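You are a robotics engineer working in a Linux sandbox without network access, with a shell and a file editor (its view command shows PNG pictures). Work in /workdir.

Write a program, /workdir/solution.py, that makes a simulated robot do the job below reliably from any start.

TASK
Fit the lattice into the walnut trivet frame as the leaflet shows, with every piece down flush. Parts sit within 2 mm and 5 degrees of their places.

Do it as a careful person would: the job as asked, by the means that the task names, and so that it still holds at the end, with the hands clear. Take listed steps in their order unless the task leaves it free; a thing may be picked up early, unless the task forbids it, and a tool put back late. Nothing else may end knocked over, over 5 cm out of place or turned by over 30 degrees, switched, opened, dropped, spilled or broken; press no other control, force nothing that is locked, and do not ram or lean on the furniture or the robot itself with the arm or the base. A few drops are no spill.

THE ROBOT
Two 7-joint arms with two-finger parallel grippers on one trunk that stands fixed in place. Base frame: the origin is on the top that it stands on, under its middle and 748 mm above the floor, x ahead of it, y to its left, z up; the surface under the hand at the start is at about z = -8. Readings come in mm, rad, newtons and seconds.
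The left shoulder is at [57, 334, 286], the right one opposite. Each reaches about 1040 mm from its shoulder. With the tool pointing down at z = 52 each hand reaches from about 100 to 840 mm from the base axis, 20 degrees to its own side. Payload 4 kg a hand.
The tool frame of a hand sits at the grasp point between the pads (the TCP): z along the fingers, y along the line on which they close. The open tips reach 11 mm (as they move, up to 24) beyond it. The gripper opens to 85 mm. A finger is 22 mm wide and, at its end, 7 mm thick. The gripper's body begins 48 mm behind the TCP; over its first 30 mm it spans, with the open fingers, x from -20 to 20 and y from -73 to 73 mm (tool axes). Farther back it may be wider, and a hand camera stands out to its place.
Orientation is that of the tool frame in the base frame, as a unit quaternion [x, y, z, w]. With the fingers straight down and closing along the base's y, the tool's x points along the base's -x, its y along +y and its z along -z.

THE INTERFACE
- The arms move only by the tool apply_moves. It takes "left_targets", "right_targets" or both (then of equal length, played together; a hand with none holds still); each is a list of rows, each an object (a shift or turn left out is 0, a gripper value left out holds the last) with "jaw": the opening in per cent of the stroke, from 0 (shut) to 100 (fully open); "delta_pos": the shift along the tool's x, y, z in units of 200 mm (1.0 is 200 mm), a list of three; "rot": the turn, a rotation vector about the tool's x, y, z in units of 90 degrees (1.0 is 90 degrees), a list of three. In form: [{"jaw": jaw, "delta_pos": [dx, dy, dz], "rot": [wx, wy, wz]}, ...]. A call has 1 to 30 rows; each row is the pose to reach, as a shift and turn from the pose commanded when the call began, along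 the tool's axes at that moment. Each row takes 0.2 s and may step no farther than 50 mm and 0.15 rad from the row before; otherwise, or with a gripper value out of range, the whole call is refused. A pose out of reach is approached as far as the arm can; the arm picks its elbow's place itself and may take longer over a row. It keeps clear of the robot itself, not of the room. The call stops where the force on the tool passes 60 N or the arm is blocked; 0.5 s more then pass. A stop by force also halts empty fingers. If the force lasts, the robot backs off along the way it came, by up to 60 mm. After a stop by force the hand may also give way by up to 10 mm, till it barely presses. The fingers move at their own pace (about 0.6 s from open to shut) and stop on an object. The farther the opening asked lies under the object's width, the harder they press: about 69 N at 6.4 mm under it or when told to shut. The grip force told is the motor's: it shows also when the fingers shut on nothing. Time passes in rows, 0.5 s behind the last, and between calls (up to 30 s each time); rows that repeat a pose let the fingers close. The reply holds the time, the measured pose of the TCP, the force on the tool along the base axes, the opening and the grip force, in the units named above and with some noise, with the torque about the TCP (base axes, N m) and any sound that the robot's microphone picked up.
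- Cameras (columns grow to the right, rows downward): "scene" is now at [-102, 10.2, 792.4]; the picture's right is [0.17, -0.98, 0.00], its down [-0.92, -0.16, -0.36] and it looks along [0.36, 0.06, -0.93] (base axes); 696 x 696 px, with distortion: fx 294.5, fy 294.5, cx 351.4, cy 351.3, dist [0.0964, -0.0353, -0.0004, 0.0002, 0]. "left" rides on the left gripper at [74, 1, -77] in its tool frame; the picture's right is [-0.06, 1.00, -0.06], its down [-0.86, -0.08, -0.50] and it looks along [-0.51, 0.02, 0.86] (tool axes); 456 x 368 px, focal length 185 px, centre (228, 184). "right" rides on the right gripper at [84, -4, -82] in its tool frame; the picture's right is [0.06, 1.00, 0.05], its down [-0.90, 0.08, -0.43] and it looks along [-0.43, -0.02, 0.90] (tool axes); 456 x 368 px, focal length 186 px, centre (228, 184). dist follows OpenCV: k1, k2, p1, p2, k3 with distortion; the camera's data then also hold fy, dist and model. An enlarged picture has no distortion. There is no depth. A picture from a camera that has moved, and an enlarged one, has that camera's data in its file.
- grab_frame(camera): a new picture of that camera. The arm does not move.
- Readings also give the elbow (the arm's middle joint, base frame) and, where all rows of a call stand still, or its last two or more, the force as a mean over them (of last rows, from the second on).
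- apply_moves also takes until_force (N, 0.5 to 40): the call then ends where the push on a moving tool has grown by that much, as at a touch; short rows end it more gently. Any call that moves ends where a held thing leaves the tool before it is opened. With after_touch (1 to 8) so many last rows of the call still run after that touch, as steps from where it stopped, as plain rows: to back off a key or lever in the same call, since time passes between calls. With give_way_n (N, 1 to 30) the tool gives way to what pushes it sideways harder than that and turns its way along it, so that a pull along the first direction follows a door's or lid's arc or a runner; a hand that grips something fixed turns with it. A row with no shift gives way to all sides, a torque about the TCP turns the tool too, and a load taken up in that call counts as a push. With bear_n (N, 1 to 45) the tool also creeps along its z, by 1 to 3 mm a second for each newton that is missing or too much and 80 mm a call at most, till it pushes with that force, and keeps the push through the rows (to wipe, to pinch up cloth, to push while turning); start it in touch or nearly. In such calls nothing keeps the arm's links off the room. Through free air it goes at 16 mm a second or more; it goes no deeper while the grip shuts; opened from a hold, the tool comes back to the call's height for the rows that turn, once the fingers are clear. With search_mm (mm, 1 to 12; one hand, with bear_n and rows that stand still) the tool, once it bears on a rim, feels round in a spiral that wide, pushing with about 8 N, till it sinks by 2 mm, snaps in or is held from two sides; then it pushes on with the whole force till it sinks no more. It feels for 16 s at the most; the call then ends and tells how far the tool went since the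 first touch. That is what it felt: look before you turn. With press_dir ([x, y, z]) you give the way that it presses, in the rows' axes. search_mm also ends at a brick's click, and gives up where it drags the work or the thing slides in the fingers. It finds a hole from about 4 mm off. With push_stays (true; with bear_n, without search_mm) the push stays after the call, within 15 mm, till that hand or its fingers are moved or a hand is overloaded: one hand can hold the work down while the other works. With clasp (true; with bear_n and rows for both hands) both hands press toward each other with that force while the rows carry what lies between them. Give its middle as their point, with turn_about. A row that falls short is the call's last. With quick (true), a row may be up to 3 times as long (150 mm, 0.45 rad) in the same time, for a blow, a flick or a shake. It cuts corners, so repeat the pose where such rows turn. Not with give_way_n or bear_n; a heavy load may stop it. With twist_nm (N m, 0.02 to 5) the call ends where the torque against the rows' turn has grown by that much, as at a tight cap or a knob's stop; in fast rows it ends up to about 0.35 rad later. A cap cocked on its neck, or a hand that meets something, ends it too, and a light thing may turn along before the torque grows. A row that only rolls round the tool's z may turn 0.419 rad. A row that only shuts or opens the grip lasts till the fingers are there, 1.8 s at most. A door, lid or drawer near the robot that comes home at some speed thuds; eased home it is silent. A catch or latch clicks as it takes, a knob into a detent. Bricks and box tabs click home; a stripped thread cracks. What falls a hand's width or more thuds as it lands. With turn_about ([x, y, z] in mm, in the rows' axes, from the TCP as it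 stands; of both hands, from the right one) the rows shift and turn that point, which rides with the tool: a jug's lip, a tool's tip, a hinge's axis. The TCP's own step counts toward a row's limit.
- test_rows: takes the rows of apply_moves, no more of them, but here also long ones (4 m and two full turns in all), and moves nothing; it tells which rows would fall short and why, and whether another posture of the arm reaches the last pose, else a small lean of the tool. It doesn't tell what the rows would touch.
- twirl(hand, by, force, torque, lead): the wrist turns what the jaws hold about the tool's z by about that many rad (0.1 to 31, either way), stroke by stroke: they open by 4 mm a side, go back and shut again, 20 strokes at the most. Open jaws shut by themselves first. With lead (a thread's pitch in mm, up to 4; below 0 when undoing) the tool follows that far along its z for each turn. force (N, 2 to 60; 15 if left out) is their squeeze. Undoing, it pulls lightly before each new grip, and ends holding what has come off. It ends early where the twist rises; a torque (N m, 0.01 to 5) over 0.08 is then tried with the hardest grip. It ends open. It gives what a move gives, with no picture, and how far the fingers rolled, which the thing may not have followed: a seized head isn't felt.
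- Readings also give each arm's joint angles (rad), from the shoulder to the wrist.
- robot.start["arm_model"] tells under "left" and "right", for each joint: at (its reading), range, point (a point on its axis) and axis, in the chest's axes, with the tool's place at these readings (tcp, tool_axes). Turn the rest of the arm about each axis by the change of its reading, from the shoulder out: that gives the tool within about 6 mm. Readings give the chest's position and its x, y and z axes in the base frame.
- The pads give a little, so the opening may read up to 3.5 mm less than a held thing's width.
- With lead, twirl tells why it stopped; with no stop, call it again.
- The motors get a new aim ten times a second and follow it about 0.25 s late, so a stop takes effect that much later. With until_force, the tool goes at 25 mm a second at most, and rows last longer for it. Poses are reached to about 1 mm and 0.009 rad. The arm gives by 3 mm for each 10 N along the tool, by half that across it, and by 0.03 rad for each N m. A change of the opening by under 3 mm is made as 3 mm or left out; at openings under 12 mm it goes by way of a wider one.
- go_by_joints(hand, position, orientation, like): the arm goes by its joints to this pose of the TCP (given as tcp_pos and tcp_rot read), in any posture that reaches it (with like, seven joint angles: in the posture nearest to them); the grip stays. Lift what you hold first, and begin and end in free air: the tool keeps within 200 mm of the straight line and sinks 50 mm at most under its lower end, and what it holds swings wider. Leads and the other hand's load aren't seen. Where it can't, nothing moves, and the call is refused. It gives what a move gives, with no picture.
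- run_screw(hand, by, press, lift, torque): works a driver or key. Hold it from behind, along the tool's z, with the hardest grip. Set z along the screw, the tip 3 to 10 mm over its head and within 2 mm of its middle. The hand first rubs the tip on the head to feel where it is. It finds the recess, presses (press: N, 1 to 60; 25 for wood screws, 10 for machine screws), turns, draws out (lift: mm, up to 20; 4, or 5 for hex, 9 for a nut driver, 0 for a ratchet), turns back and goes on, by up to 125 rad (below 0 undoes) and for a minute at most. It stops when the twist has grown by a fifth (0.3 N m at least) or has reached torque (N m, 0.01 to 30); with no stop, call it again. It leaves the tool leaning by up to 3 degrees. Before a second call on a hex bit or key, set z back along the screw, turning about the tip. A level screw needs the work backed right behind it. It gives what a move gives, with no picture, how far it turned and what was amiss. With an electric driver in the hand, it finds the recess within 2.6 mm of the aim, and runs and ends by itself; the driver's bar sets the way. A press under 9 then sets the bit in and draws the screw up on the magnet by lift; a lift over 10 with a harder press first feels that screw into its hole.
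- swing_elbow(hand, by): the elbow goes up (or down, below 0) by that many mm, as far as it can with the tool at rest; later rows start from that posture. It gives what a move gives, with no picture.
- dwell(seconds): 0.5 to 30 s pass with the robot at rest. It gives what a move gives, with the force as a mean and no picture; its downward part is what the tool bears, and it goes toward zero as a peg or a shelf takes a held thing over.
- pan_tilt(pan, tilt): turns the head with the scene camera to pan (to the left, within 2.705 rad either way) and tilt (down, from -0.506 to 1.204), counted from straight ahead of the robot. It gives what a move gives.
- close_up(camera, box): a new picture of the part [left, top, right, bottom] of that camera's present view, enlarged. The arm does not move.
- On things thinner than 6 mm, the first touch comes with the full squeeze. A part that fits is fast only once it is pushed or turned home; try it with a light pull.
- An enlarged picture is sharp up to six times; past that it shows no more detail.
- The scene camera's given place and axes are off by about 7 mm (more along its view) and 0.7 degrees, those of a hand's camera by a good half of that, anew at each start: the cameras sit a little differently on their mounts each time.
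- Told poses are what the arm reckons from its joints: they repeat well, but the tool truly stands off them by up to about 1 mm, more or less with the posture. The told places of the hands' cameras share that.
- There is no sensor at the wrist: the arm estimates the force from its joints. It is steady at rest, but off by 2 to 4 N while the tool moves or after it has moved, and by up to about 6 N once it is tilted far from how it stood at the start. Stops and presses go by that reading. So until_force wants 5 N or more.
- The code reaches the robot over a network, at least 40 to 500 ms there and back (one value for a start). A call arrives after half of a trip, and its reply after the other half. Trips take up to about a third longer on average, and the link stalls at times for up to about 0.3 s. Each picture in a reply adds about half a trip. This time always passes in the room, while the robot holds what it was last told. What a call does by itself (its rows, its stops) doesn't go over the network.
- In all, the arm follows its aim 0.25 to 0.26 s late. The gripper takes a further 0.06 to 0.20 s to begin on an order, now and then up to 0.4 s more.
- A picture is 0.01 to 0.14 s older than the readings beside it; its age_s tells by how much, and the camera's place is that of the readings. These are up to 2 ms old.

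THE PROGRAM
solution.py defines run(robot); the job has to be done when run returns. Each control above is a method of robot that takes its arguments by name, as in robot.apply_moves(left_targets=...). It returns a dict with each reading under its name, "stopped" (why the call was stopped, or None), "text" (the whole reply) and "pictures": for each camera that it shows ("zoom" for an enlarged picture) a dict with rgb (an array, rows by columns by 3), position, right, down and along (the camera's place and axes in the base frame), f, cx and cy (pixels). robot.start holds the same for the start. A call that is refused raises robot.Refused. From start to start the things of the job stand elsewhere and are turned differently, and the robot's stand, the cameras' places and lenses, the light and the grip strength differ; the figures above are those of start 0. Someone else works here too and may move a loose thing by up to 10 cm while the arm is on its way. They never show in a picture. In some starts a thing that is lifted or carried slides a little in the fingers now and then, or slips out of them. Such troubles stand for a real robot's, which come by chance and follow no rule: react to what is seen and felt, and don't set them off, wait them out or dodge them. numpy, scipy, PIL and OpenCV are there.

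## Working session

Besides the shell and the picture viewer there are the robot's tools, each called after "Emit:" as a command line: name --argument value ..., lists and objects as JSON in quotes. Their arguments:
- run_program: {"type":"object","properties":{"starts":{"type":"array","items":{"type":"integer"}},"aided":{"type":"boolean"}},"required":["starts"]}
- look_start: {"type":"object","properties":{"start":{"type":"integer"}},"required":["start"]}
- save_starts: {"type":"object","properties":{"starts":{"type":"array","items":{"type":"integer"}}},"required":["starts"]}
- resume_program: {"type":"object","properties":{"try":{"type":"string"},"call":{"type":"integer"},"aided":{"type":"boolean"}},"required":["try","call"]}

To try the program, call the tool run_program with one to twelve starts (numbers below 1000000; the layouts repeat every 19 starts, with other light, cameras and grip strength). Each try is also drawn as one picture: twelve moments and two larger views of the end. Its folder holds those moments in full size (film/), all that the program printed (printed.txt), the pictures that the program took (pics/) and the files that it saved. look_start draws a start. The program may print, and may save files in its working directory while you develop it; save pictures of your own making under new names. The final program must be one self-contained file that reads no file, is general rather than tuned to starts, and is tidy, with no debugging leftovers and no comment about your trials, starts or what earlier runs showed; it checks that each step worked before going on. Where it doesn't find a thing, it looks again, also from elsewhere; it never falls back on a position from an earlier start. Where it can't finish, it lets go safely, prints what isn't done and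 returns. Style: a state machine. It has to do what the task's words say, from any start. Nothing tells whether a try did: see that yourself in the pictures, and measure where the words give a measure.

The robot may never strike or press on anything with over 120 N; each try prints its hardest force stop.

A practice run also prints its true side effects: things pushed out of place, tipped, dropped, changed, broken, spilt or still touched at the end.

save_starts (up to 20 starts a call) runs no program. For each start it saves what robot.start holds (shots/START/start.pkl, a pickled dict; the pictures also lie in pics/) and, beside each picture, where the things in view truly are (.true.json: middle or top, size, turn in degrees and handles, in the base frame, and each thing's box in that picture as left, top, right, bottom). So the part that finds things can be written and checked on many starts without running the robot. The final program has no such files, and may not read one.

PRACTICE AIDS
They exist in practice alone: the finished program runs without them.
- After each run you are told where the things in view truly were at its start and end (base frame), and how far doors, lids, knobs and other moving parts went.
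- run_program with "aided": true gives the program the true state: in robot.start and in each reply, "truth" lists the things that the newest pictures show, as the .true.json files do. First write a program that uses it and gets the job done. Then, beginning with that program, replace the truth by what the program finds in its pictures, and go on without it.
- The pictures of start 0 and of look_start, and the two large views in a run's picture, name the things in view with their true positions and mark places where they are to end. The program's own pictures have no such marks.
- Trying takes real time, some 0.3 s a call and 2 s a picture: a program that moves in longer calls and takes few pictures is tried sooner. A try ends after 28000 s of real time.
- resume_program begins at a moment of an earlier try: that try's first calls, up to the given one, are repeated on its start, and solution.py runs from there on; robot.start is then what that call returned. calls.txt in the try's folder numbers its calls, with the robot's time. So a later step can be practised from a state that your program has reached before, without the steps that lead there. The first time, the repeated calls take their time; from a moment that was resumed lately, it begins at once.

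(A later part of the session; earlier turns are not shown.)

```bash
cd /workdir && cat src/50_plan.py
```

```text
# ---------------------------------------------------------------- planning

HOVER = 62.0
RELEASE_OPENING = 13
HANDOVER_COST = 4.0


@dataclass(eq=False)
class Hold:
    """A way to hold a part: the tool's pose and the way out in the part's axes, and the width between the pads."""
    tool: np.ndarray
    outward: np.ndarray
    width: float
    cost: float = 0.0
    to_ground: bool = False

    def backed_off(self, distance):
        return pose(distance * self.outward) @ self.tool

    @property
    def offset(self):
        return apply(self.tool, tip_reach(self.width) * EZ)[0]

    def giving_cost(self):
        """Low where it leaves the part's middle free for the other hand."""
        inward = max(self.tool[0, 2] * np.sign(self.offset), 0)
        return np.interp(abs(self.offset), (0, 28, 45), (2.5, 0.3, 0)) + 4 * inward


@functools.lru_cache(maxsize=None)
def holds_from(shape, face):
    """Holds from one of a part's four long faces; even faces are the narrow ones."""
    length, thick, height = shape.half
    top, width = (thick, 2 * height) if face % 2 else (height, 2 * thick)
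    depths = ((2 * thick - 0.7, 0.0), (3.8, 1.5)) if face % 2 else ((10.0, 0.0), (7.5, 0.5), (5.5, 1.5))
    offsets = [x for x in (0, 7, 14, 22, 46, 60) if x < length - 14] + [length - 11]
    side, holds = turn(face * np.pi / 2 * EX), []
    for x, lean, flip, (depth, cost) in itertools.product(sorted({*offsets, *np.negative(offsets)}),
                                                          np.radians(range(-45, 46, 15)), (0.0, np.pi), depths):
        if abs(x + PAD_HALF * np.sign(lean) * np.cos(lean)) < length - 3:
            tips = pose((x, 0, top - depth + PAD_HALF * abs(np.sin(lean)))) @ turn(lean * EY) @ turn(flip * EZ)
            holds.append(Hold(side @ tips @ FINGERS_DOWN @ pose(-tip_reach(width) * EZ), side[:3, 2], width,
                              cost + 1.2 * abs(lean) + 1.5 * lean ** 2 + 0.004 * abs(x), depth > 2 * top - 1))
    return holds


@dataclass(eq=False)
class Approach:
    """An arm's way to a hold on a part at some pose, with its posture a little way off."""
    cost: float
    arm: Arm = None
    hold: Hold = None
    target: np.ndarray = None
    q: np.ndarray = None
    opening: int = RELEASE_OPENING
    part: Body = None

    def __lt__(self, other):
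        return self.cost < other.cost

    def __bool__(self):
        return bool(np.isfinite(self.cost))


NO_WAY = Approach(np.inf)


class Planner:
    """Finds holds, postures and routes that keep clear of what is known."""

    FAR = 25.0

    def __init__(self, rig, scene):
        self.rig, self.scene = rig, scene

    def obstacles(self, arm, other_q=None, without=None):
        other = arm.other
        return [*self.scene.things(without), MAST, *other.bulk(other_q), *([other.held()] if other.load else [])]

    def distances(self, points, obstacles, reach):
        flat = points.reshape(-1, 3)
        found, low, high = np.full(len(flat), reach), flat.min(0), flat.max(0)
        for obstacle in obstacles:
            box = obstacle.corners(reach)
            if (box.min(0) < high).all() and (box.max(0) > low).all():
                near = np.flatnonzero(((flat > box.min(0)) & (flat < box.max(0))).all(1))
                spare = 6.0 * (obstacle is self.scene.leaflet)
                found[near] = np.minimum(found[near], obstacle.distance(flat[near]) - spare)
        return np.minimum(found, self.scene.elbow_room(flat)).reshape(points.shape[:-1])

    def hand_room(self, tools, opening, obstacles, load=None):
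        """The least clearance of the hand and its load at each pose; bulkier pieces count as a little larger."""
        points = hand_points(round(opening))
        spare = np.interp(tip_reach(opening) - points[:, 2], (22, 55), (0, 5))
        if load:
            carried = np.concatenate([load.corners(), apply(load.pose, load.shape.points[::3])])
            points, spare = np.concatenate([points, carried]), np.pad(spare, (0, len(carried)))
        world = points @ tools[:, :3, :3].transpose(0, 2, 1) + tools[:, None, :3, 3]
        above = world[..., 2] - self.scene.table_z + np.where(spare > 0, 0, 6)
        return (np.minimum(self.distances(world, obstacles, self.FAR), above) - spare).min(1)

    def arm_room(self, arm, q, obstacles):
        tools, joints, _ = arm.kinematics.forward(q)
        centres, radii = arm_balls(joints, tools)
        room = np.minimum(self.distances(centres, obstacles, 100.0), centres[..., 2] - self.scene.table_z) - radii
        return np.minimum(room[:, 8:].min(1), (arm.column.distance(centres[:, 19:]) - radii[19:]).min(1))

    def reach(self, arm, tools, offs, obstacles):
        """What it costs the arm to get from the poses offs to the tool poses, and its postures at offs."""
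        costs, postures = np.full(len(tools), np.inf), np.zeros((len(tools), 7))
        for roll in (0.0, 0.9, -0.9):
            rest = np.flatnonzero(costs > 0.8)
            if not len(rest):
                break
            q, there = arm.kinematics.postures(tools[rest], roll)
            q_off, near = arm.kinematics.solve(offs[rest], q)
            room = np.minimum(self.arm_room(arm, q, obstacles), self.arm_room(arm, q_off, obstacles))
            slack = np.minimum(arm.kinematics.slack(q), arm.kinematics.slack(q_off))
            cost = 0.5 * abs(roll) + 5 * np.maximum(0.25 - slack, 0) + 0.05 * np.maximum(20 - room, 0)
            cost += 3 * np.maximum(0.3 - np.abs(q[:, 5]), 0) + 2 * np.maximum(np.abs(q_off[:, 4]) - 1.7, 0)
            cost += 0.06 * np.abs(q_off - arm.q).max(1)
            better = there & near & (room > 0) & (slack > 0.04) & (np.abs(q - q_off).max(1) < 0.7) & (cost < costs[rest])
            costs[rest[better]], postures[rest[better]] = cost[better], q_off[better]
        return costs, postures

    def seatings(self, arm, holds, seat):
        """For each hold, the best way for the arm to bring the part to its seat."""
        best, obstacles = [NO_WAY] * len(holds), [*self.scene.fixtures(), MAST, *arm.other.bulk(arm.other.rest)]
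        for target in seat.poses(self.scene.frame.pose):
            tools = raised(target @ np.array([hold.tool for hold in holds]), 14.0)
            upright = np.flatnonzero((tools[:, 2, 2] < -0.55) & (np.abs(tools[:, 2, 1]) < 0.3))
            if len(upright):
                costs, postures = self.reach(arm, tools[upright], raised(tools[upright], HOVER - 14), obstacles)
                costs[self.hand_room(tools[upright], RELEASE_OPENING, [*obstacles[1:], arm.column]) < 2] = np.inf
                for i, cost, q in zip(upright, costs, postures):
                    share = abs(holds[i].offset) / self.scene.kit.parts[seat.kind].half[0]
                    best[i] = min(best[i], Approach(cost + share + 3 * share ** 2, arm, holds[i], target, q))
        return best

    def onward_costs(self, arm, holds, seat):
        """For each hold, what it costs to get the part from there to its seat, if need be through the other hand."""
        if seat is None:
            return np.array([0.02 * abs(hold.offset) for hold in holds])
        shape = self.scene.kit.parts[seat.kind]
        plain = [hold for face in (0, 2) for hold in holds_from(shape, face) if hold.cost < 1.2 and abs(hold.offset) < 1]
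        relay = min(way.cost + hold.cost for way, hold in zip(self.seatings(arm.other, plain, seat), plain))
        relay = HANDOVER_COST + min(relay, HANDOVER_COST)
        upside_down = [seat.kind != "cherry" and hold.outward @ seat.pose[2, :3] < -0.5 for hold in holds]
        return np.minimum([way.cost for way in self.seatings(arm, holds, seat)],
                          [relay + hold.giving_cost() + 5 * wrong for hold, wrong in zip(holds, upside_down)])

    def pickup(self, arm, part, seat, shunned, shift=(0, 0, 0)):
        """The best way for the arm to pick the part up. Pads that close on its faces also roll it a little."""
        best = NO_WAY
        obstacles = self.obstacles(arm, arm.other.rest, part)
        for roll, face in itertools.product(np.radians((0, 14, -14, 28, -28)), range(4)):
            target, extra = pose(shift) @ part.pose @ turn(roll * EX), 9 * abs(roll)
            holds = holds_from(part.shape, face)
            if extra > best.cost or (roll and face % 2) or (target[:3, :3] @ holds[0].outward)[2] < 0.6:
                continue
            tools = target @ np.array([hold.tool for hold in holds])
            lift = pose(HOVER * target[:3, :3] @ holds[0].outward)
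            costs, postures = self.reach(arm, tools, lift @ tools, obstacles)
            costs += extra + np.array([hold.cost for hold in holds]) + self.onward_costs(arm, holds, seat)
            for hand, tool in shunned:
                apart = np.linalg.norm((tools - tool)[:, :3, 3], axis=1)
                alike = (apart < 12) & (tools[:, :3, 0] @ tool[:3, 0] > 0.9)
                costs += (hand == arm.hand) * (0.7 * (apart < 100) + 2.5 * alike)
            for i in np.argsort(costs):
                if costs[i] >= best.cost:
                    break
                way = np.array(between(tools[i], lift @ tools[i], (0, 0.15, 0.5, 1)))
                for play, cost in ((14, 0.0), (7, 0.6)):
                    opening = max(round(holds[i].width + play + 12 * abs(roll)), RELEASE_OPENING)
                    room = self.hand_room(way, opening, [*obstacles, arm.column]).min()
                    if room > 0.4:
                        cost += costs[i] + 0.35 * max(4 - room, 0)
                        best = min(best, Approach(cost, arm, holds[i], target, postures[i], opening, part))
        return best

    def fingertip(self, arm, points, part):
        """The best way to set one finger's tip on each of the points in turn; its target is the first tool pose."""
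        heading = np.arctan2(part.pose[1, 0], part.pose[0, 0])
        options = list(itertools.product(heading + np.arange(8) * np.pi / 4, (0.0, 0.25, -0.25, 0.55, -0.55), (1, -1)))
        tip = np.array([PAD_HALF, (RELEASE_OPENING + FINGER_THICK) / 2, -tip_reach(RELEASE_OPENING)])
        tools = np.array([[tool_down(point, yaw) @ turn(lean * EY) @ pose(tip * (np.sign(lean), finger, 1))
                           for yaw, lean, finger in options] for point in points])
        obstacles = self.obstacles(arm, arm.other.rest, part)
        costs = np.array([4 * abs(lean) for _, lean, _ in options])
        for stage in tools[::-1]:
            cost, postures = self.reach(arm, stage, raised(stage, 30.0), obstacles)
            room = self.hand_room(raised(stage, 2.0), RELEASE_OPENING, [*obstacles, arm.column])
            costs += np.where(room > 1, cost + 0.1 * np.maximum(5 - room, 0), np.inf)
        best = costs.argmin()
        return Approach(costs[best], arm, None, tools[0, best], postures[best], part=part)

    def drag(self, part, seat):
        """A way to draw a hemmed-in part, by a finger on its top, to where it can be picked up; and the shift."""
        arms, along = self.rig.arms.values(), unit(part.pose[:3, 0] * (1, 1, 0))
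        obstacles = [*self.scene.things(part), MAST, *(arm.column for arm in arms)]
        outline = apply(part.pose, part.shape.points) + 1.5 * EZ
        beside = part.centre + block((-28, 0, 28), (-36, -26, -16, 16, 26, 36), (0,)) @ [along, np.cross(EZ, along), EZ]
        headings = np.radians([*np.arange(0, 360, 22.5), -4, 4, 176, 184])
        shifts = np.array([d * rot(angle * EZ) @ along for d in (20, 35, 60, 100, 150, 220) for angle in headings])
        rooms = self.distances(outline + np.linspace(0, shifts, 16)[:, :, None], obstacles, self.FAR).min(2)
        shifts = shifts[rooms.min(0) > min(rooms[0, 0], 0.0) - 0.6]
        if not len(shifts):
            return NO_WAY, None
        merit = (self.distances(beside + shifts[:, None], obstacles, self.FAR) > 1).mean(1)
        merit -= np.linalg.norm(shifts, axis=1) / 400
        top, first = part.centre + np.abs(part.pose[2, 1:3]) @ part.shape.half[1:] * EZ, None
        for shift in shifts[np.argsort(-merit)[:24]]:
            if self.scene.on_table(top + shift) \
                    and (way := min(self.fingertip(arm, np.linspace(top, top + shift, 4), part) for arm in arms)):
                if any(self.pickup(arm, part, seat, [], shift) for arm in arms):
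                    return way, shift
                first = first or (way, shift)
        return first or (NO_WAY, None)

    def free_spot(self, arm):
        """The best way to set the arm's load down on a clear part of the table."""
        random, half, grip = np.random.default_rng(0), arm.load.shape.half, arm.grip
        upright = turn(np.arctan2(grip.outward[1], grip.outward[2]) * EX)
        height = self.scene.table_z + np.abs(grip.outward) @ half
        targets = np.array([pose((x, y, height)) @ turn(yaw * EZ) @ upright
                            for x, y, yaw in random.uniform((150, -520, -np.pi), (620, 520, np.pi), (600, 3))])
        tools, obstacles = targets @ grip.tool, self.obstacles(arm)
        costs, postures = self.reach(arm, tools, raised(tools, HOVER), obstacles)
        costs += 0.05 * (half[0] + 40 - self.distances(targets[:, :3, 3], [*obstacles, arm.column], half[0] + 40))
        costs += 0.001 * (np.abs(targets[:, 1, 3]) + np.linalg.norm((tools - arm.tool)[:, :3, 3], axis=1))
        for i in np.argsort(costs)[:80]:
            room = self.hand_room(raised(tools[[i]], 5), grip.width + 10, [*obstacles, arm.column], arm.load)[0]
            if room > 5 and self.scene.on_table(targets[i, :3, 3]):
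                return Approach(costs[i], arm, grip, targets[i], postures[i])
        return NO_WAY

    def rooms(self, arm, q, obstacles):
        """The clearance of the arm, and that of the hand with its load, in each of the postures."""
        tools = arm.kinematics.forward(q)[0]
        return np.array([self.arm_room(arm, q, obstacles),
                         self.hand_room(tools, arm.opening, [*obstacles, arm.column], arm.load)])

    def passable(self, arm, a, b, obstacles):
        """Whether the swing from one posture to another keeps clear; near its ends it may be as close as they are."""
        q = np.linspace(a, b, 3 + int(np.abs((b - a) * (1, 1, 1, 1, 0.6, 0.6, 0.3)).max() / 0.03))
        path = arm.kinematics.forward(q)[0][:, :3, 3]
        astray = np.linalg.norm(path - np.linspace(path[0], path[-1], len(q)), axis=1).max()
        if astray > 180 or path[:, 2].min() < path[[0, -1], 2].min() - 40:
            return False
        rooms = self.rooms(arm, q, obstacles)
        excused = [rooms[:, [end]] - 1 + 0.15 * np.maximum(np.linalg.norm(path - path[end], axis=1) - 70, 0)
                   for end in (0, -1)]
        return bool((rooms >= np.minimum(np.minimum(*excused), 12.0)).all())

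    def waypoints(self, arm, goal, obstacles):
        """Clear postures above the start, the goal and their middle, and ahead of the robot."""
        kinematics, side = arm.kinematics, SIDE[arm.hand]
        seeds = np.repeat(np.linspace(arm.q, goal, 3), 3, axis=0)
        tools = kinematics.forward(seeds)[0]
        tools[:, 2, 3] += np.tile((30, 80, 200), 3)
        high, found = kinematics.solve(tools, seeds)
        ahead = np.array([tool_down(place, np.pi) for place in ((380, side * 300, 330), (300, side * 60, 200))])
        neutral = [np.append(q[:6], spin) for q in kinematics.postures(ahead, 0.0)[0] for spin in (arm.q[6], goal[6])]
        postures = np.array([*high[found], *neutral])
        return postures[self.rooms(arm, postures, obstacles).min(0) > 6]

    def route(self, arm, goal, barred=()):
        """Postures to go through on the way to the goal posture; None if there is no clear way."""
        obstacles = self.obstacles(arm)
        nodes, queue, seen = [arm.q, goal, *self.waypoints(arm, goal, obstacles)], [(0.0, (0,))], set()
        while queue:
            cost, chain = heapq.heappop(queue)
            leg = [nodes[i] for i in chain[-2:]]
            if chain[-1] in seen or any(np.abs(np.subtract(leg, bar)).max() < 0.08 for bar in barred) \
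                    or (len(leg) == 2 and not self.passable(arm, *leg, obstacles)):
                continue
            if chain[-1] == 1:
                return [nodes[i] for i in chain[1:]]
            seen.add(chain[-1])
            for i, node in enumerate(nodes):
                heapq.heappush(queue, (cost + 0.4 + np.abs(node - leg[-1]).max(), (*chain, i)))
        return None

    def handover(self, giver, seat, shunned):
        """The giver's and the taker's ways to a place where the part can change hands."""
        taker, shape, grip = giver.other, giver.load.shape, giver.grip
        holds = [hold for face in range(4) for hold in holds_from(shape, face)]
        costs = self.onward_costs(taker, holds, seat) + [hold.cost + 0.5 * abs(hold.outward @ grip.outward) for hold in holds]
        width, tries = round(grip.width), 0
        leaving = np.concatenate([apply(grip.backed_off(d), hand_points(width + 10)) for d in (0, 10, 25, 45)])
        staying = Body(hand_shape(width), grip.tool)
        for hold in (holds[i] for i in np.argsort(costs) if holds[i] not in shunned):
            if abs(hold.offset - grip.offset) < 25:
                continue
            opening = round(hold.width + 12)
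            coming = np.concatenate([apply(hold.backed_off(d), hand_points(opening)) for d in (0, 10, 25, 45)])
            if min(staying.distance(coming).min(), Body(hand_shape(opening), hold.tool).distance(leaving).min()) < 3.5:
                continue
            if (ways := self.meeting(giver, hold, opening, len(shunned))) or (tries := tries + 1) > 12:
                return ways
        return None

    def meeting(self, giver, hold, opening, attempt):
        """A pose of the part, low over the table, at which both hands have room for their holds."""
        random, count, grip = np.random.default_rng(attempt), 1200, giver.grip
        across = unit(grip.tool[:3, 2] - hold.tool[:3, 2] + 0.01 * (hold.offset - grip.offset) * EX)
        level = Rotation.align_vectors([-SIDE[giver.hand] * EY], [across])[0]
        turns = Rotation.from_euler("yxz", random.uniform(-1, 1, (4 * count, 3)) * (np.pi, 0.3, 0.8)) * level
        sag = np.maximum(turns.apply(grip.tool[:3, 2])[:, 2], turns.apply(hold.tool[:3, 2])[:, 2])
        chosen = np.argsort(sag)[:count]
        targets = np.tile(np.eye(4), (count, 1, 1))
        targets[:, :3, :3] = turns[chosen].as_matrix()
        targets[:, :3, 3] = random.uniform((200, -260, 85), (600, 260, 260), (count, 3)) + self.scene.table_z * EZ
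        over_work = np.linalg.norm(targets[:, :2, 3] - self.scene.frame.centre[:2], axis=1) < 150
        costs = sag[chosen] + 0.008 * targets[:, 2, 3] + 0.5 * over_work
        obstacles, sides, postures = [*self.scene.things(), MAST], ((giver, grip, 0.0), (giver.other, hold, HOVER)), []
        for arm, way, first in sides:
            cost, q = self.reach(arm, targets @ way.backed_off(HOVER - first), targets @ way.backed_off(first), obstacles)
            costs += cost
            postures.append(q)
        for i in np.argsort(costs)[:min(60, np.isfinite(costs).sum())]:
            part = giver.load.at(targets[i])
            hands = np.array([targets[i] @ way.backed_off(d) for way in (grip, hold) for d in (0, HOVER)])
            columns = [arm.column for arm in self.rig.arms.values()]
            if min(self.hand_room(hands, 30, obstacles + columns).min(), part.corners()[:, 2].min() - self.scene.table_z - 50,
                   self.distances(part.corners(), obstacles, self.FAR).min()) > 15 \
                    and self.arm_room(giver, postures[0][i], giver.other.bulk(postures[1][i]))[0] > 25:
                return [Approach(costs[i], arm, way, targets[i], q[i], opening) for (arm, way, _), q in zip(sides, postures)]
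        return None
```

```bash
cd /workdir && cat src/60_job.py; cat dev/trace.py dev/sab.py
```

```text
# ---------------------------------------------------------------- the job

class Setback(Exception):
    """A step that didn't work."""


def require(condition, trouble):
    if not condition:
        raise Setback(trouble)


State = enum.Enum("State", "FIND_FRAME CALIBRATE SURVEY CHOOSE DRAG PICK INSPECT HAND_OVER INSERT PRESS "
                           "PUT_DOWN RECOVER FINISH DONE")

TABLE_TOP = block((-90, 350, 790), (-750, 0, 750), (0,))
STEPS_PER_SEAT = 90
SETBACKS_PER_HOLD = 3
SETBACKS_PER_SPOT = 5
SLIDES = sorted({*itertools.product((0, 4, -4, 9, -9), (0, 4), (0, 5, -5, 10, -10)),
                 *itertools.product((0, 4, -4), (0,), range(-60, 61, 5))}, key=np.linalg.norm)
WIGGLES = ((0, 0), (1, 0), (-1, 0), (0, 1), (0, -1), (1, -1), (1, 1), (-1, 1), (-1, -1), (-2, 0), (2, 0))


class Job:
    """The state machine. Each state is the method of its name, which returns the next state."""

    def __init__(self, robot):
        self.rig, self.troubles = Rig(robot), (Setback, robot.Refused, cv2.error, ValueError, LookupError)
        self.arms = list(self.rig.arms.values())
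        self.scene = self.planner = self.way = self.shift = None
        self.failed_picks, self.failed_handovers, self.jammed, self.in_the_way = [], [], [], []
        self.setbacks_with_load, self.surveyed = 0, False

    def run(self):
        state, steps, most_fitted = State.FIND_FRAME, 0, 0
        while state is not State.DONE:
            try:
                state = getattr(self, state.name.lower())()
            except self.troubles as trouble:
                print(f"{state.name}: {trouble}")
                state = State.RECOVER
            fitted = len(self.scene.fitted) if self.scene else 0
            steps, most_fitted = 0 if fitted > most_fitted else steps + 1, max(fitted, most_fitted)
            if steps == STEPS_PER_SEAT and state is not State.DONE:
                state = State.FINISH

    # ------------------------------------------------------------ shared steps

    @property
    def seat(self):
        return next((seat for seat in self.scene.seats if not seat.part), None)

    def seat_for(self, part):
        """The next seat, if the part is to go straight there."""
        clear = all(stray is part or stray not in self.scene.loose for stray in self.in_the_way)
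        return self.seat if clear and part.kind == self.seat.kind else None

    def plan_fetch(self, parts):
        """Settles the way to get one of the parts, and gives the state that does it; None if there is no way."""
        ways = [self.planner.pickup(arm, part, self.seat_for(part), self.failed_picks)
                for arm in self.arms for part in parts]
        self.way = min(filter(None, ways), default=NO_WAY, key=lambda way: (
            way.cost + 0.4 * (way.arm is not self.arm) + 3 * count_at(self.scene.unconfirmed, way.part)))
        if not self.way or len(self.failed_picks) >= 4:
            for part in parts:
                way, self.shift = self.planner.drag(part, self.seat_for(part))
                if way:
                    self.way, self.failed_picks = way, []
                    return State.DRAG
        return State.PICK if self.way else None

    def travel(self, arm, q):
        barred = []
        while len(barred) < 4 and (route := self.planner.route(arm, q, barred)):
            for via in route:
                start, there = arm.q, arm.swing_to(via)
                self.check_load(arm)
                if not there:
                    if np.abs(arm.q - start).max() > 0.02:
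                        arm.swing_to(start)
                    barred.append((start, via))
                    break
            else:
                return
        raise Setback(f"the {arm.hand} arm has no clear way")

    def park(self, arm):
        if np.abs(arm.q - arm.rest).max() > 0.3 or gap(arm.tool, arm.kinematics.forward(arm.rest)[0][0])[0] > 10:
            self.travel(arm, arm.rest)
        if not arm.load and arm.opening < FULL_OPENING - 5:
            arm.set_jaws(FULL_OPENING)

    def set_out(self, way):
        """Takes the other arm clear and brings the way's arm to where its approach begins."""
        self.park(way.arm.other)
        self.arm = way.arm
        self.arm.set_jaws(way.opening)
        self.travel(self.arm, way.q)

    def overview(self):
        return [eye.look(TABLE_TOP, 0.65) for eye in (self.rig, *self.arms)]

    def views_from(self, arm, tools, points, grain):
        """A view from the first of the tool poses that is within reach and clear, if there is one."""
        obstacles = self.planner.obstacles(arm)
        costs, postures = self.planner.reach(arm, tools, tools, obstacles)
        usable = np.isfinite(costs) & (self.planner.hand_room(tools, arm.opening, [*obstacles, arm.column]) > 18)
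        if not usable.any() or not self.planner.route(arm, postures[usable.argmax()], []):
            return []
        self.travel(arm, postures[usable.argmax()])
        return [arm.look(points, grain)]

    def close_views(self, arm, points):
        return [arm.look(points, 0.25), self.rig.look(points, 0.5), arm.other.look(points, 0.5)]

    def measure_frame(self, views, others):
        """Fits the frame to the first view, and the other views to the frame."""
        fit = Fit(self.scene.frame, views, spread((3, 3, 1.5), (0.3, 0.3, 1)), [*others, *self.scene.fitted],
                  [FIXED] + [spread(1.5, 0.1)] * (len(views) - 1)).align(3).refine(1.5, 1.0, 0.6)
        self.note("frame", fit, np.array(fit.supports()), inv(self.scene.frame.pose) @ fit.body.pose)
        require(fit.support() > 0.45, "the frame isn't seen where it was")
        return fit

    def measure_load(self, views, view_doubt):
        """Finds how the part lies in the fingers, in which it may have slid and turned."""
        arm, part = self.arm, self.arm.held()
        squeezed = np.abs(arm.load.pose[1, :3]) > 0.7
        doubt = spread(np.where(squeezed, 0.7, 3), np.where(squeezed, 4, 1.0))
        tips = arm.tool @ pose((tip_reach(arm.opening) - 4) * EZ)
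        fits = []
        for x, z, swing in SLIDES:
            start = tips @ pose((x, 0, z), rot(swing / part.shape.half[0] * EY)) @ inv(tips) @ part.pose
            fit = Fit(part.at(start), views, doubt, view_doubt=[FIXED] + [view_doubt] * (len(views) - 1))
            fits.append((end_support(fit.refine(3, 2, 1.2, 0.8, 0.5)), fit))
            if fits[-1][0] > 0.72:
                break
        support, fit = max(fits, key=lambda item: item[0])
        self.note("load", fit, support, len(fits), inv(part.pose) @ fit.body.pose)
        require(support > 0.5, "the part isn't seen in the fingers")
        arm.take(fit.body, arm.grip)

    def check_load(self, arm):
        require(not arm.load or arm.grips(arm.grip.width), "the part slipped out of the fingers")

    def close_on(self, way, part):
        """Shuts the fingers; tells whether they hold the part, and opens them again if not."""
        arm = way.arm
        arm.set_jaws(0)
        if not arm.grips(way.hold.width):
            arm.set_jaws(max(way.opening, arm.opening + 6))
            return False
        arm.take(part, way.hold)
        self.arm = arm
        return True

    def let_go(self, arm, play, distance):
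        """Opens the fingers a little and draws them off the part."""
        away = pose(distance * arm.held().pose[:3, :3] @ arm.grip.outward)
        arm.set_jaws(max(arm.grip.width + play, RELEASE_OPENING))
        arm.load = None
        arm.move(away @ arm.aim, step=12)

    # ------------------------------------------------------------ states

    def find_frame(self):
        """Takes the arms out of the head's view and looks round for the frame."""
        for arm in self.arms * 2:
            if np.abs(arm.q - arm.rest).max() > 0.3:
                arm.move(raised(arm.aim, max(380 - arm.aim[2, 3], 0)))
                arm.swing_to(arm.rest)
        for pan, tilt in ((0.0, 1.1), (0.3, 0.95), (-0.3, 0.95), (0.0, 1.2)):
            self.rig.turn_head(pan, tilt)
            view = self.rig.look(TABLE_TOP, 0.9)
            if (found := find_frame(view)) and (fit := fit_jig(*found, [view])).support() > 0.45:
                self.scene = Scene(Kit(found[1] * fit.scale), fit.body.pose, fit.views)
                self.planner = Planner(self.rig, self.scene)
                return State.CALIBRATE
        print("The frame can't be found.")
        return State.FINISH

    def calibrate(self):
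        """Views of the frame from several sides tell its size and place, and how the cameras sit on their mounts."""
        jig, views = self.scene.jig, []
        for arm in self.arms:
            out = jig.centre - arm.kinematics.points[0]
            for yaw, tilt in ((-1.3, 0.0), (1.3, -0.4), (1.3, 0.5)):
                facing = tool_down(jig.centre, np.arctan2(out[1], out[0]) + np.pi + SIDE[arm.hand] * yaw)
                tools = np.array([facing @ turn(share * tilt * EY) @ pose((-30, 0, -distance))
                                  for distance in (150, 200, 260) for share in (1, 0.5)])
                views += self.views_from(arm, tools, jig.corners(15), 0.4)
            self.park(arm)
        views = [eye.look(jig.corners(30), 0.6) for eye in (self.rig, *self.arms)] + views
        frame_pose, scale = jig.pose, self.scene.kit.scale
        for count in (3, len(views)):
            fit = fit_jig(frame_pose, scale, views[:count])
            frame_pose, scale = fit.body.pose, scale * fit.scale
        self.note("cal", fit, np.array(fit.supports()), scale, frame_pose)
        require(fit.support() > 0.55, "the cameras don't agree on the frame")
        for name in fit.cameras:
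            self.rig.cameras[name].correction = self.rig.cameras[name].correction @ fit.mount(name)
        self.scene.set_frame(Kit(scale), frame_pose)
        self.rig.calibrated = True
        return State.SURVEY

    def survey(self):
        """Looks over the whole table, and from further places if parts are missing."""
        scene = self.scene
        for arm in (self.arm, self.arm.other):
            self.park(arm)
        fit = Fit(scene.jig, self.overview(), FIXED, scene.fitted, spread(0.7, 0.08)).refine(2, 1, 0.7)
        if fit.support() < 0.4:
            return State.FIND_FRAME
        views = fit.views
        scene.find_fixtures(views)
        complete = scene.take_stock(views)
        self.note("survey", fit, np.array(fit.supports()), len(scene.loose))
        for x, y, yaw in ((420, 200, 0.0), (240, 20, -1.2), (120, 600, 1.5), (580, 430, 0.0)):
            if not complete:
                for arm in self.arms:
                    side = SIDE[arm.hand]
                    tools = np.array([tool_down((x, side * y, z), np.pi + side * yaw) for z in (330, 400)])
                    views = views + self.views_from(arm, tools, block(300, 350, (0,)) + (x, side * y, 0), 0.6)
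                    self.park(arm)
                complete = scene.take_stock(views)
                self.note("more", None, len(scene.loose))
        self.surveyed = True
        return State.CHOOSE

    def choose(self):
        """Picks the part to handle next: first what lies in the way of the lattice, then one for the next seat."""
        scene, seat = self.scene, self.seat
        if seat is None:
            return State.FINISH if self.surveyed else State.SURVEY
        for part in scene.loose:
            if seat.has_entered(scene.frame.pose, part) and not count_at(self.jammed, part):
                self.jammed.append(part.pose)
                scene.loose.remove(part)
                return State.PRESS
        self.in_the_way = scene.strays()
        if state := self.plan_fetch(self.in_the_way):
            return state
        self.in_the_way, matching = [], [part for part in scene.loose if part.kind == seat.kind]
        if state := self.plan_fetch(matching):
            return state
        if not self.surveyed:
            return State.SURVEY
        print(f"No part for the {seat.name} can be {'reached' if matching else 'found'}.")
        return State.FINISH

    def drag(self):
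        """Draws a part out from where the fingers can't get round it."""
        arm, tool, self.surveyed = self.way.arm, self.way.target, False
        self.set_out(self.way)
        arm.move(raised(tool, 6), until_force=6)
        arm.move(raised(tool, -4), step=1.2, until_force=6)
        self.note("drag", None, self.shift, inv(tool) @ arm.tool)
        require(abs(arm.tool[2, 3] - tool[2, 3]) < 3, "the finger didn't come down on the part")
        arm.move(pose(self.shift) @ arm.aim, step=4, bear_n=5)
        self.note("dragged", None, inv(tool) @ arm.tool)
        arm.move(raised(arm.aim, HOVER), step=12)
        return State.SURVEY

    def pick(self):
        """Looks at the part from just above it, then takes it."""
        way, self.surveyed = self.way, False
        arm, hold, part = way.arm, way.hold, way.part
        self.failed_picks.append((arm.hand, way.target @ hold.tool))
        self.set_out(way)
        fit = self.scene.refit(part, [arm.look(part.corners(15), 0.3), self.rig.look(part.corners(15), 0.5)])
        self.note("pre", fit, end_support(fit), inv(part.pose) @ fit.body.pose)
        if end_support(fit) < 0.45:
            self.scene.unconfirmed.append(part.pose)
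            raise Setback("the part isn't where it was")
        if gap(part.pose, fit.body.pose)[1] > 20:
            part.pose = fit.body.pose
            return State.CHOOSE
        target = fit.body.pose @ inv(part.pose) @ way.target
        require(arm.move(target @ hold.backed_off(32), step=20), "the hand didn't get over the part")
        if arm.move(target @ hold.backed_off(4 * hold.to_ground), until_force=7) and hold.to_ground:
            arm.move(target @ hold.backed_off(-3), step=1.2, until_force=6)
        self.note("at", None, inv(target @ hold.tool) @ arm.tool)
        require(gap(arm.tool, target @ hold.backed_off(-1))[0] < 3.8, "the fingers met something on the way down")
        require(self.close_on(way, part.at(target)), "the fingers didn't close on the part")
        self.scene.loose.remove(part)
        self.setbacks_with_load, self.failed_handovers = 0, []
        arm.move(raised(arm.aim, HOVER), step=15)
        self.check_load(arm)
        return State.INSPECT

    def inspect(self):
        """Looks at the part in the fingers, and decides whether this hold will do."""
        arm = self.arm
        self.measure_load(self.close_views(arm, arm.held().corners(22)), spread(1, 0.08))
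        if not self.seat_for(arm.load):
            return State.PUT_DOWN
        self.way = self.planner.seatings(arm, [arm.grip], self.seat)[0]
        return State.INSERT if self.way else State.HAND_OVER

    def hand_over(self):
        """Passes the part to the other hand, which takes it the way it has to go in."""
        giver, taker = self.arm, self.arm.other
        ways = self.planner.handover(giver, self.seat, self.failed_handovers)
        require(ways, "the hands have no place to meet")
        give, take = ways
        self.failed_handovers.append(take.hold)
        self.note("meet", None, give.target, take.hold.tool, giver.grip.tool)
        self.travel(giver, give.q)
        taker.set_jaws(take.opening)
        self.travel(taker, take.q)
        self.check_load(giver)
        self.measure_load(self.close_views(taker, giver.held().corners(22)), spread(1, 0.08))
        part = giver.held()
        if not (taker.move(part.pose @ take.hold.backed_off(40), step=20)
                and taker.move(part.pose @ take.hold.tool, until_force=7) and self.close_on(take, part)):
            taker.move(part.pose @ take.hold.backed_off(HOVER), step=15)
            self.park(taker)
            raise Setback("the other hand didn't get hold of the part")
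        self.note("both", None, giver.read("ft_force"))
        self.let_go(giver, 10, HOVER)
        self.park(giver)
        self.check_load(taker)
        return State.INSPECT

    def insert(self):
        """Measures the part against the frame just above its seat, and lowers it in."""
        arm, scene, height = self.arm, self.scene, self.scene.kit.height
        self.park(arm.other)
        self.travel(arm, self.way.q)
        arm.move(raised(self.way.target @ arm.grip.tool, height + 16), step=20)
        self.check_load(arm)
        views = self.close_views(arm, np.concatenate([scene.frame.corners(8), arm.held().corners(15)]))
        fit = self.measure_frame(views, [arm.held()])
        self.measure_load(fit.views, spread(0.2, 0.01))
        tool = self.seat.nearest(fit.body.pose, self.way.target) @ arm.grip.tool
        lifts = np.arange(0.0, height - 3)
        rooms = self.planner.hand_room(np.array([raised(tool, lift) for lift in lifts]), RELEASE_OPENING,
                                       [fit.body, *scene.fitted])
        goal = raised(tool, lifts[rooms < 1.2].max(initial=-0.5) + 1)
        require(arm.move(raised(tool, height + 4), step=8), "the hand didn't get over the seat")
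        for x, y in WIGGLES:
            aside = pose(1.3 * self.way.target[:3, :2] @ (x, y))
            if x or y:
                arm.move(aside @ raised(tool, arm.tool[2, 3] - tool[2, 3] + 2), step=2)
            there = arm.move(aside @ goal, step=2, until_force=8)
            self.note("down", None, there, inv(tool) @ goal, inv(tool) @ arm.tool)
            self.check_load(arm)
            if there or arm.tool[2, 3] - tool[2, 3] < 0.35 * height:
                break
        else:
            raise Setback("the part doesn't go into its seat")
        self.let_go(arm, 0, 34)
        return State.PRESS

    def press(self):
        """Feels the rim's height with a finger tip, presses the part down to it and looks that it is in place."""
        scene, seat, kit, self.surveyed = self.scene, self.seat, self.scene.kit, False
        part = Body(kit.parts[seat.kind], scene.frame.pose @ seat.pose, seat.kind)
        tops = apply(part.pose, kit.press_spots[seat.kind]) + kit.height / 2 * EZ
        rims = sorted(apply(scene.frame.pose, kit.rim_spots), key=lambda spot: np.linalg.norm(spot - tops[0]))
        for rim, arm in itertools.product(rims, (self.arm, self.arm.other)):
            if way := self.planner.fingertip(arm, [rim, *tops], part):
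                break
        require(way, "no hand can press the part")
        self.set_out(way)
        heights = []
        for tool in (pose(point - rim) @ way.target for point in (rim, *tops)):
            arm.move(raised(tool, 20))
            for force in (12, 30):
                arm.move(raised(tool, -2 - force / 3), step=2, until_force=force)
                if not heights or arm.tool[2, 3] - heights[0] < 0.7:
                    break
            heights.append(arm.tool[2, 3])
            self.note("press", None, inv(tool) @ arm.tool)
            arm.move(raised(tool, 20 if len(heights) <= len(tops) else HOVER))
        proud = max(heights[1:]) - heights[0]
        corners = scene.frame.corners(8)
        frame = self.measure_frame([arm.look(corners, 0.35), self.rig.look(corners, 0.6)], [part])
        part = part.at(frame.body.pose @ seat.pose)
        fit = Fit(part, frame.views, spread((2, 2, 0.5), (0.5, 1, 3)), [frame.body, *scene.fitted], FIXED)
        distance, angle = gap(part.pose, fit.refine(2, 1, 0.6).body.pose)
        self.note("seated", fit, fit.support(), proud, inv(part.pose) @ fit.body.pose)
        require(fit.support() > 0.5 and distance < 1.8 and angle < 4, f"the {seat.name} isn't seen in its place")
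        require(abs(proud) < 1.5, f"the {seat.name} is {proud:.1f} mm off the rim's height")
        print(f"The {seat.name} is in.")
        seat.part, self.failed_picks, self.jammed = part, [], []
        return State.CHOOSE

    def put_down(self):
        """Sets the part on a clear spot of the table or, failing that, on what is below it."""
        arm = self.arm
        if self.setbacks_with_load < SETBACKS_PER_SPOT and (way := self.planner.free_spot(arm)):
            self.travel(arm, way.q)
        lowest = arm.held().corners()[:, 2].min()
        arm.move(raised(arm.aim, self.scene.table_z - 3 - lowest), step=3, until_force=6)
        self.let_go(arm, 8, HOVER)
        return State.SURVEY

    def recover(self):
        """Gets the hands up off the work, then goes on from what they hold."""
        if not self.rig.calibrated:
            return State.FIND_FRAME
        for arm in self.arms:
            if arm.load and not arm.grips(arm.grip.width):
                arm.load = None
                arm.set_jaws(max(arm.opening + 6, RELEASE_OPENING))
            if (rise := self.scene.frame.centre[2] + 70 - arm.tool[2, 3]) > 3:
                arm.move(raised(arm.aim, rise), step=12)
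        if not self.arm.load:
            return State.SURVEY
        self.setbacks_with_load += 1
        return State.INSPECT if self.setbacks_with_load < SETBACKS_PER_HOLD else State.PUT_DOWN

    def finish(self):
        """Lets go, takes the hands clear and tells what isn't done."""
        if self.scene is None:
            print("Not done: nothing is fitted.")
            return State.DONE
        for _ in range(SETBACKS_PER_SPOT + 2):
            try:
                if self.arm.load:
                    self.put_down()
                for arm in (self.arm, self.arm.other):
                    self.park(arm)
                break
            except self.troubles as trouble:
                print(f"FINISH: {trouble}")
                self.setbacks_with_load += 1
        missing = [seat.name for seat in self.scene.seats if not seat.part]
        print("Not done: " + ", ".join(missing) + "." if missing else "Done: every piece is in and down flush.")
        return State.DONE


def run(robot):
    Job(robot).run()
import pickle, time, traceback
np.set_printoptions(precision=2, suppress=True, linewidth=200)
_out = open('o.txt', 'w'); _n = itertools.count()
def _P(*a): print(*a, file=_out, flush=True)
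def _fmt(a):
    if isinstance(a, np.ndarray) and a.shape == (4, 4):
        return '<%s|%s>' % (' '.join('%.1f' % x for x in a[:3, 3]), ' '.join('%.1f' % x for x in np.degrees(rotvec(a))))
    return '%.2f' % a if isinstance(a, float) else str(a)
def _overlay(fit):
    ims = []
    for v in fit.views:
        k = min(2.0, 700 / max(v.rgb.shape[:2])); im = cv2.resize(v.rgb, None, fx=k, fy=k, interpolation=cv2.INTER_AREA if k < 1 else cv2.INTER_CUBIC)
        for o in fit.outlines:
            if o.view is v:
                for p, s in zip(o.pixels, o.support()):
                    cv2.circle(im, tuple(np.int32(((p + .5) * k - .5) * 16).tolist()), 14, (0, 255, 255) if s > .4 else (255, 0, 255), -1, cv2.LINE_AA, 4)
        ims.append(im)
    h = max(i.shape[0] for i in ims)
    return np.hstack([np.pad(i, ((0, h - i.shape[0]), (0, 4), (0, 0))) for i in ims])
def _pack(v):
    return dict(camera=v.camera, told=v.told, pose=v.pose, f=v.f, centre=v.centre, jpg=cv2.imencode('.jpg', v.rgb, [cv2.IMWRITE_JPEG_QUALITY, 96, cv2.IMWRITE_JPEG_SAMPLING_FACTOR, cv2.IMWRITE_JPEG_SAMPLING_FACTOR_444])[1])
def _state(job):
    sc = job.scene
    return dict(reading={k: v for k, v in job.rig.reading.items() if k not in ('pictures', 'text')}, scale=sc.kit.scale, frame=sc.frame.pose, span=sc.table_span,
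                leaflet=(2 * sc.leaflet.shape.half[0], sc.leaflet.pose), holders=[(sc.kit.holders.index(h.shape), h.pose) for h in sc.holders],
                loose=[(p.kind, p.pose) for p in sc.loose], fitted=[s.part and s.part.pose for s in sc.seats],
                loads={h: a.load and (a.load.kind, a.load.pose, a.grip.width, a.grip.outward) for h, a in job.rig.arms.items()})
def _note(job, tag, fit, *a):
    n = next(_n); arm = job.way.arm if job.way and tag in ('pre', 'at', 'touch') else job.arm
    _P('  %03d' % n, tag, *map(_fmt, a), *(('F', arm.read('ft_force').round(), 'w', arm.read('gripper_width')) if arm else ()))
    if fit is not None:
        cv2.imwrite('n%03d_%s.jpg' % (n, tag), _overlay(fit)[..., ::-1])
        pickle.dump(dict(views=[dict(_pack(v), origin=o) for v, o in zip(fit.views, fit.origins)], kind=fit.body.kind, start=fit.start.pose, end=fit.body.pose, **_state(job)), open('n%03d_%s.pkl' % (n, tag), 'wb'))
Job.note = _note
def _wrap(name):
    f = getattr(Job, name)
    def g(job):
        t = time.process_time(); _P(name.upper(), 't=%.0f' % job.rig.reading['clock'])
        try:
            r = f(job)
        except Exception as e:
            _P('  !!', repr(e), '' if isinstance(e, Setback) else traceback.format_exc()); raise
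        if name == 'survey':
            _P('  parts', ' '.join('%s%s' % (p.kind[0], p.centre.round().astype(int)) for p in job.scene.loose))
            pickle.dump(_state(job), open('n%03d_scene.pkl' % next(_n), 'wb'))
        if name == 'choose' and r is State.PICK:
            w = job.way; _P('  ->', job.seat.name, w.arm.hand, w.part.centre.round(), 'cost %.1f off %.0f lean %.0f w %.0f open %d' % (w.cost, w.hold.offset, np.degrees(np.arcsin(-w.hold.tool[0, 2])), w.hold.width, w.opening))
        if time.process_time() - t > 6: _P('  cpu %.0f' % (time.process_time() - t))
        return r
    setattr(Job, name, g)
for _s in State:
    if _s is not State.DONE: _wrap(_s.name.lower())
_call = Rig.call
def _call2(rig, control, **k):
    try:
        r = _call(rig, control, **k)
    except Exception as e:
        _P('    refused', control, str(e)[:200]); raise
    extra = [l for l in rig.reading['text'].split('\n') if not l.startswith(('left', 'right', 'clock', 'chest', 'head'))]
    extra = [l for l in extra if 'as much as was asked' not in l and l.strip()]
    if extra: _P('    ', control, str(extra)[:330])
    return r
Rig.call = _call2
_run = run
def run(robot):
    pickle.dump(robot.start, open('start.pkl', 'wb'))
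    _run(robot)
    r = robot.grab_frame(camera='scene')
    pickle.dump(r.get('truth'), open('end.pkl', 'wb'))
_insert = Job.insert
_done = set(); _rng = None
def _ins(job):
    global _rng
    if _rng is None:
        _rng = np.random.default_rng(int(abs(job.scene.frame.centre[0] * 100)))
        _done.update(set(range(10)) - set(_rng.choice(10, 4, replace=False).tolist()))
    k = len(job.scene.fitted)
    if k not in _done:
        _done.add(k); arm = job.arm
        job.park(arm.other); job.travel(arm, job.way.q)
        mode = _rng.integers(3)
        d = _rng.uniform(-1, 1, 3) * (1, 1, 0)
        if mode == 0:
            arm.move(pose(25 * d - 8 * EX + 12 * EZ) @ arm.aim @ turn(_rng.uniform(-0.35, 0.35) * EZ))
        elif mode == 1:
            arm.move(pose(9 * d - 15 * EZ) @ arm.aim @ turn(_rng.uniform(-0.1, 0.1) * EZ))
        else:
            arm.move(raised(arm.aim, 15))
            a = _rng.uniform(1.7, 4.6); e = np.array([np.cos(a), np.sin(a), 0]); e = e / np.abs(e).max() * _rng.uniform(60, 135)
            arm.move(pose((job.scene.frame.centre + e - arm.held().centre) * (1, 1, 0)) @ arm.aim, until_force=12)
        _P('SABOTAGE', job.seat.name, mode)
        arm.set_jaws(14); arm.set_jaws(0)
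        job.check_load(arm)
    return _insert(job)
Job.insert = _ins
```

```bash
cd /workdir && cat dev/ed.py dev/stat.py && awk 'length > 120 {print FILENAME": "FNR": "length}' src/*.py && grep -n "opening=" src/*.py; grep -n "swing_to" src/*.py; grep -n "FINGER_THICK\|field(" src/*.py
```

```text
def sub(f,a,b):
    f='/workdir/src/'+f
    s=open(f).read(); assert s.count(a)==1,(f,a,s.count(a)); open(f,'w').write(s.replace(a,b))
import sys,glob,re,numpy as np
run=sys.argv[1]
for f in sorted(glob.glob(f'/workdir/runs/{run}_*/o.txt'),key=lambda f:int(f.split('start')[-1].split('/')[0])):
    L=open(f).read().split('\n')
    def vals(tag,i): return [float(l.split()[i]) for l in L if len(l.split())>i and l.split()[1]==tag]
    fr=[float(re.findall(r'\[([\d.]+)',l)[0]) for l in L if ' frame [' in l]
    cnt=lambda s:sum(l.startswith(s) for l in L)
    print(f.split('/')[-2][4:].ljust(11),'pre %.2f load %.2f multi %d frame %.2f seat %.2f proud %.1f..%.1f'%(min(vals('pre',2),default=0),min(vals('load',2),default=0),sum(v>1 for v in vals('load',3)),min(fr,default=0),min(vals('seated',2),default=0),min(vals('seated',3),default=0),max(vals('seated',3),default=0)),
      'downF',sum('down False' in l for l in L),'more',sum(' more ' in l for l in L),*[f'{s[:4]} {cnt(s)}' for s in('SURVEY','HAND','DRAG','PUT','RECOVER')],'refused',sum('refused' in l for l in L),'cpu',int(max([float(l.split()[1]) for l in L if l.startswith('  cpu')],default=0)))
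src/15_shapes.py: 158: 131
src/16_seats.py: 34: 125
src/17_robot.py: 69: 132
src/25_fit.py: 211: 124
src/30_survey.py: 151: 121
src/30_survey.py: 182: 126
src/50_plan.py: 122: 121
src/50_plan.py: 145: 121
src/50_plan.py: 288: 126
src/50_plan.py: 318: 122
src/50_plan.py: 325: 126
src/50_plan.py: 328: 125
src/40_rig.py:65:    def move(self, *goals, step=40.0, opening=None, **options):
src/40_rig.py:84:    def swing_to(self, q, goal=None):
src/60_job.py:77:                start, there = arm.q, arm.swing_to(via)
src/60_job.py:81:                        arm.swing_to(start)
src/60_job.py:171:                arm.swing_to(arm.rest)
src/17_robot.py:35:FINGER_THICK = 7.0
src/20_view.py:12:    blockers: list = field(default_factory=list)
src/50_plan.py:185:        tip = np.array([PAD_HALF, (RELEASE_OPENING + FINGER_THICK) / 2, -tip_reach(RELEASE_OPENING)])
```

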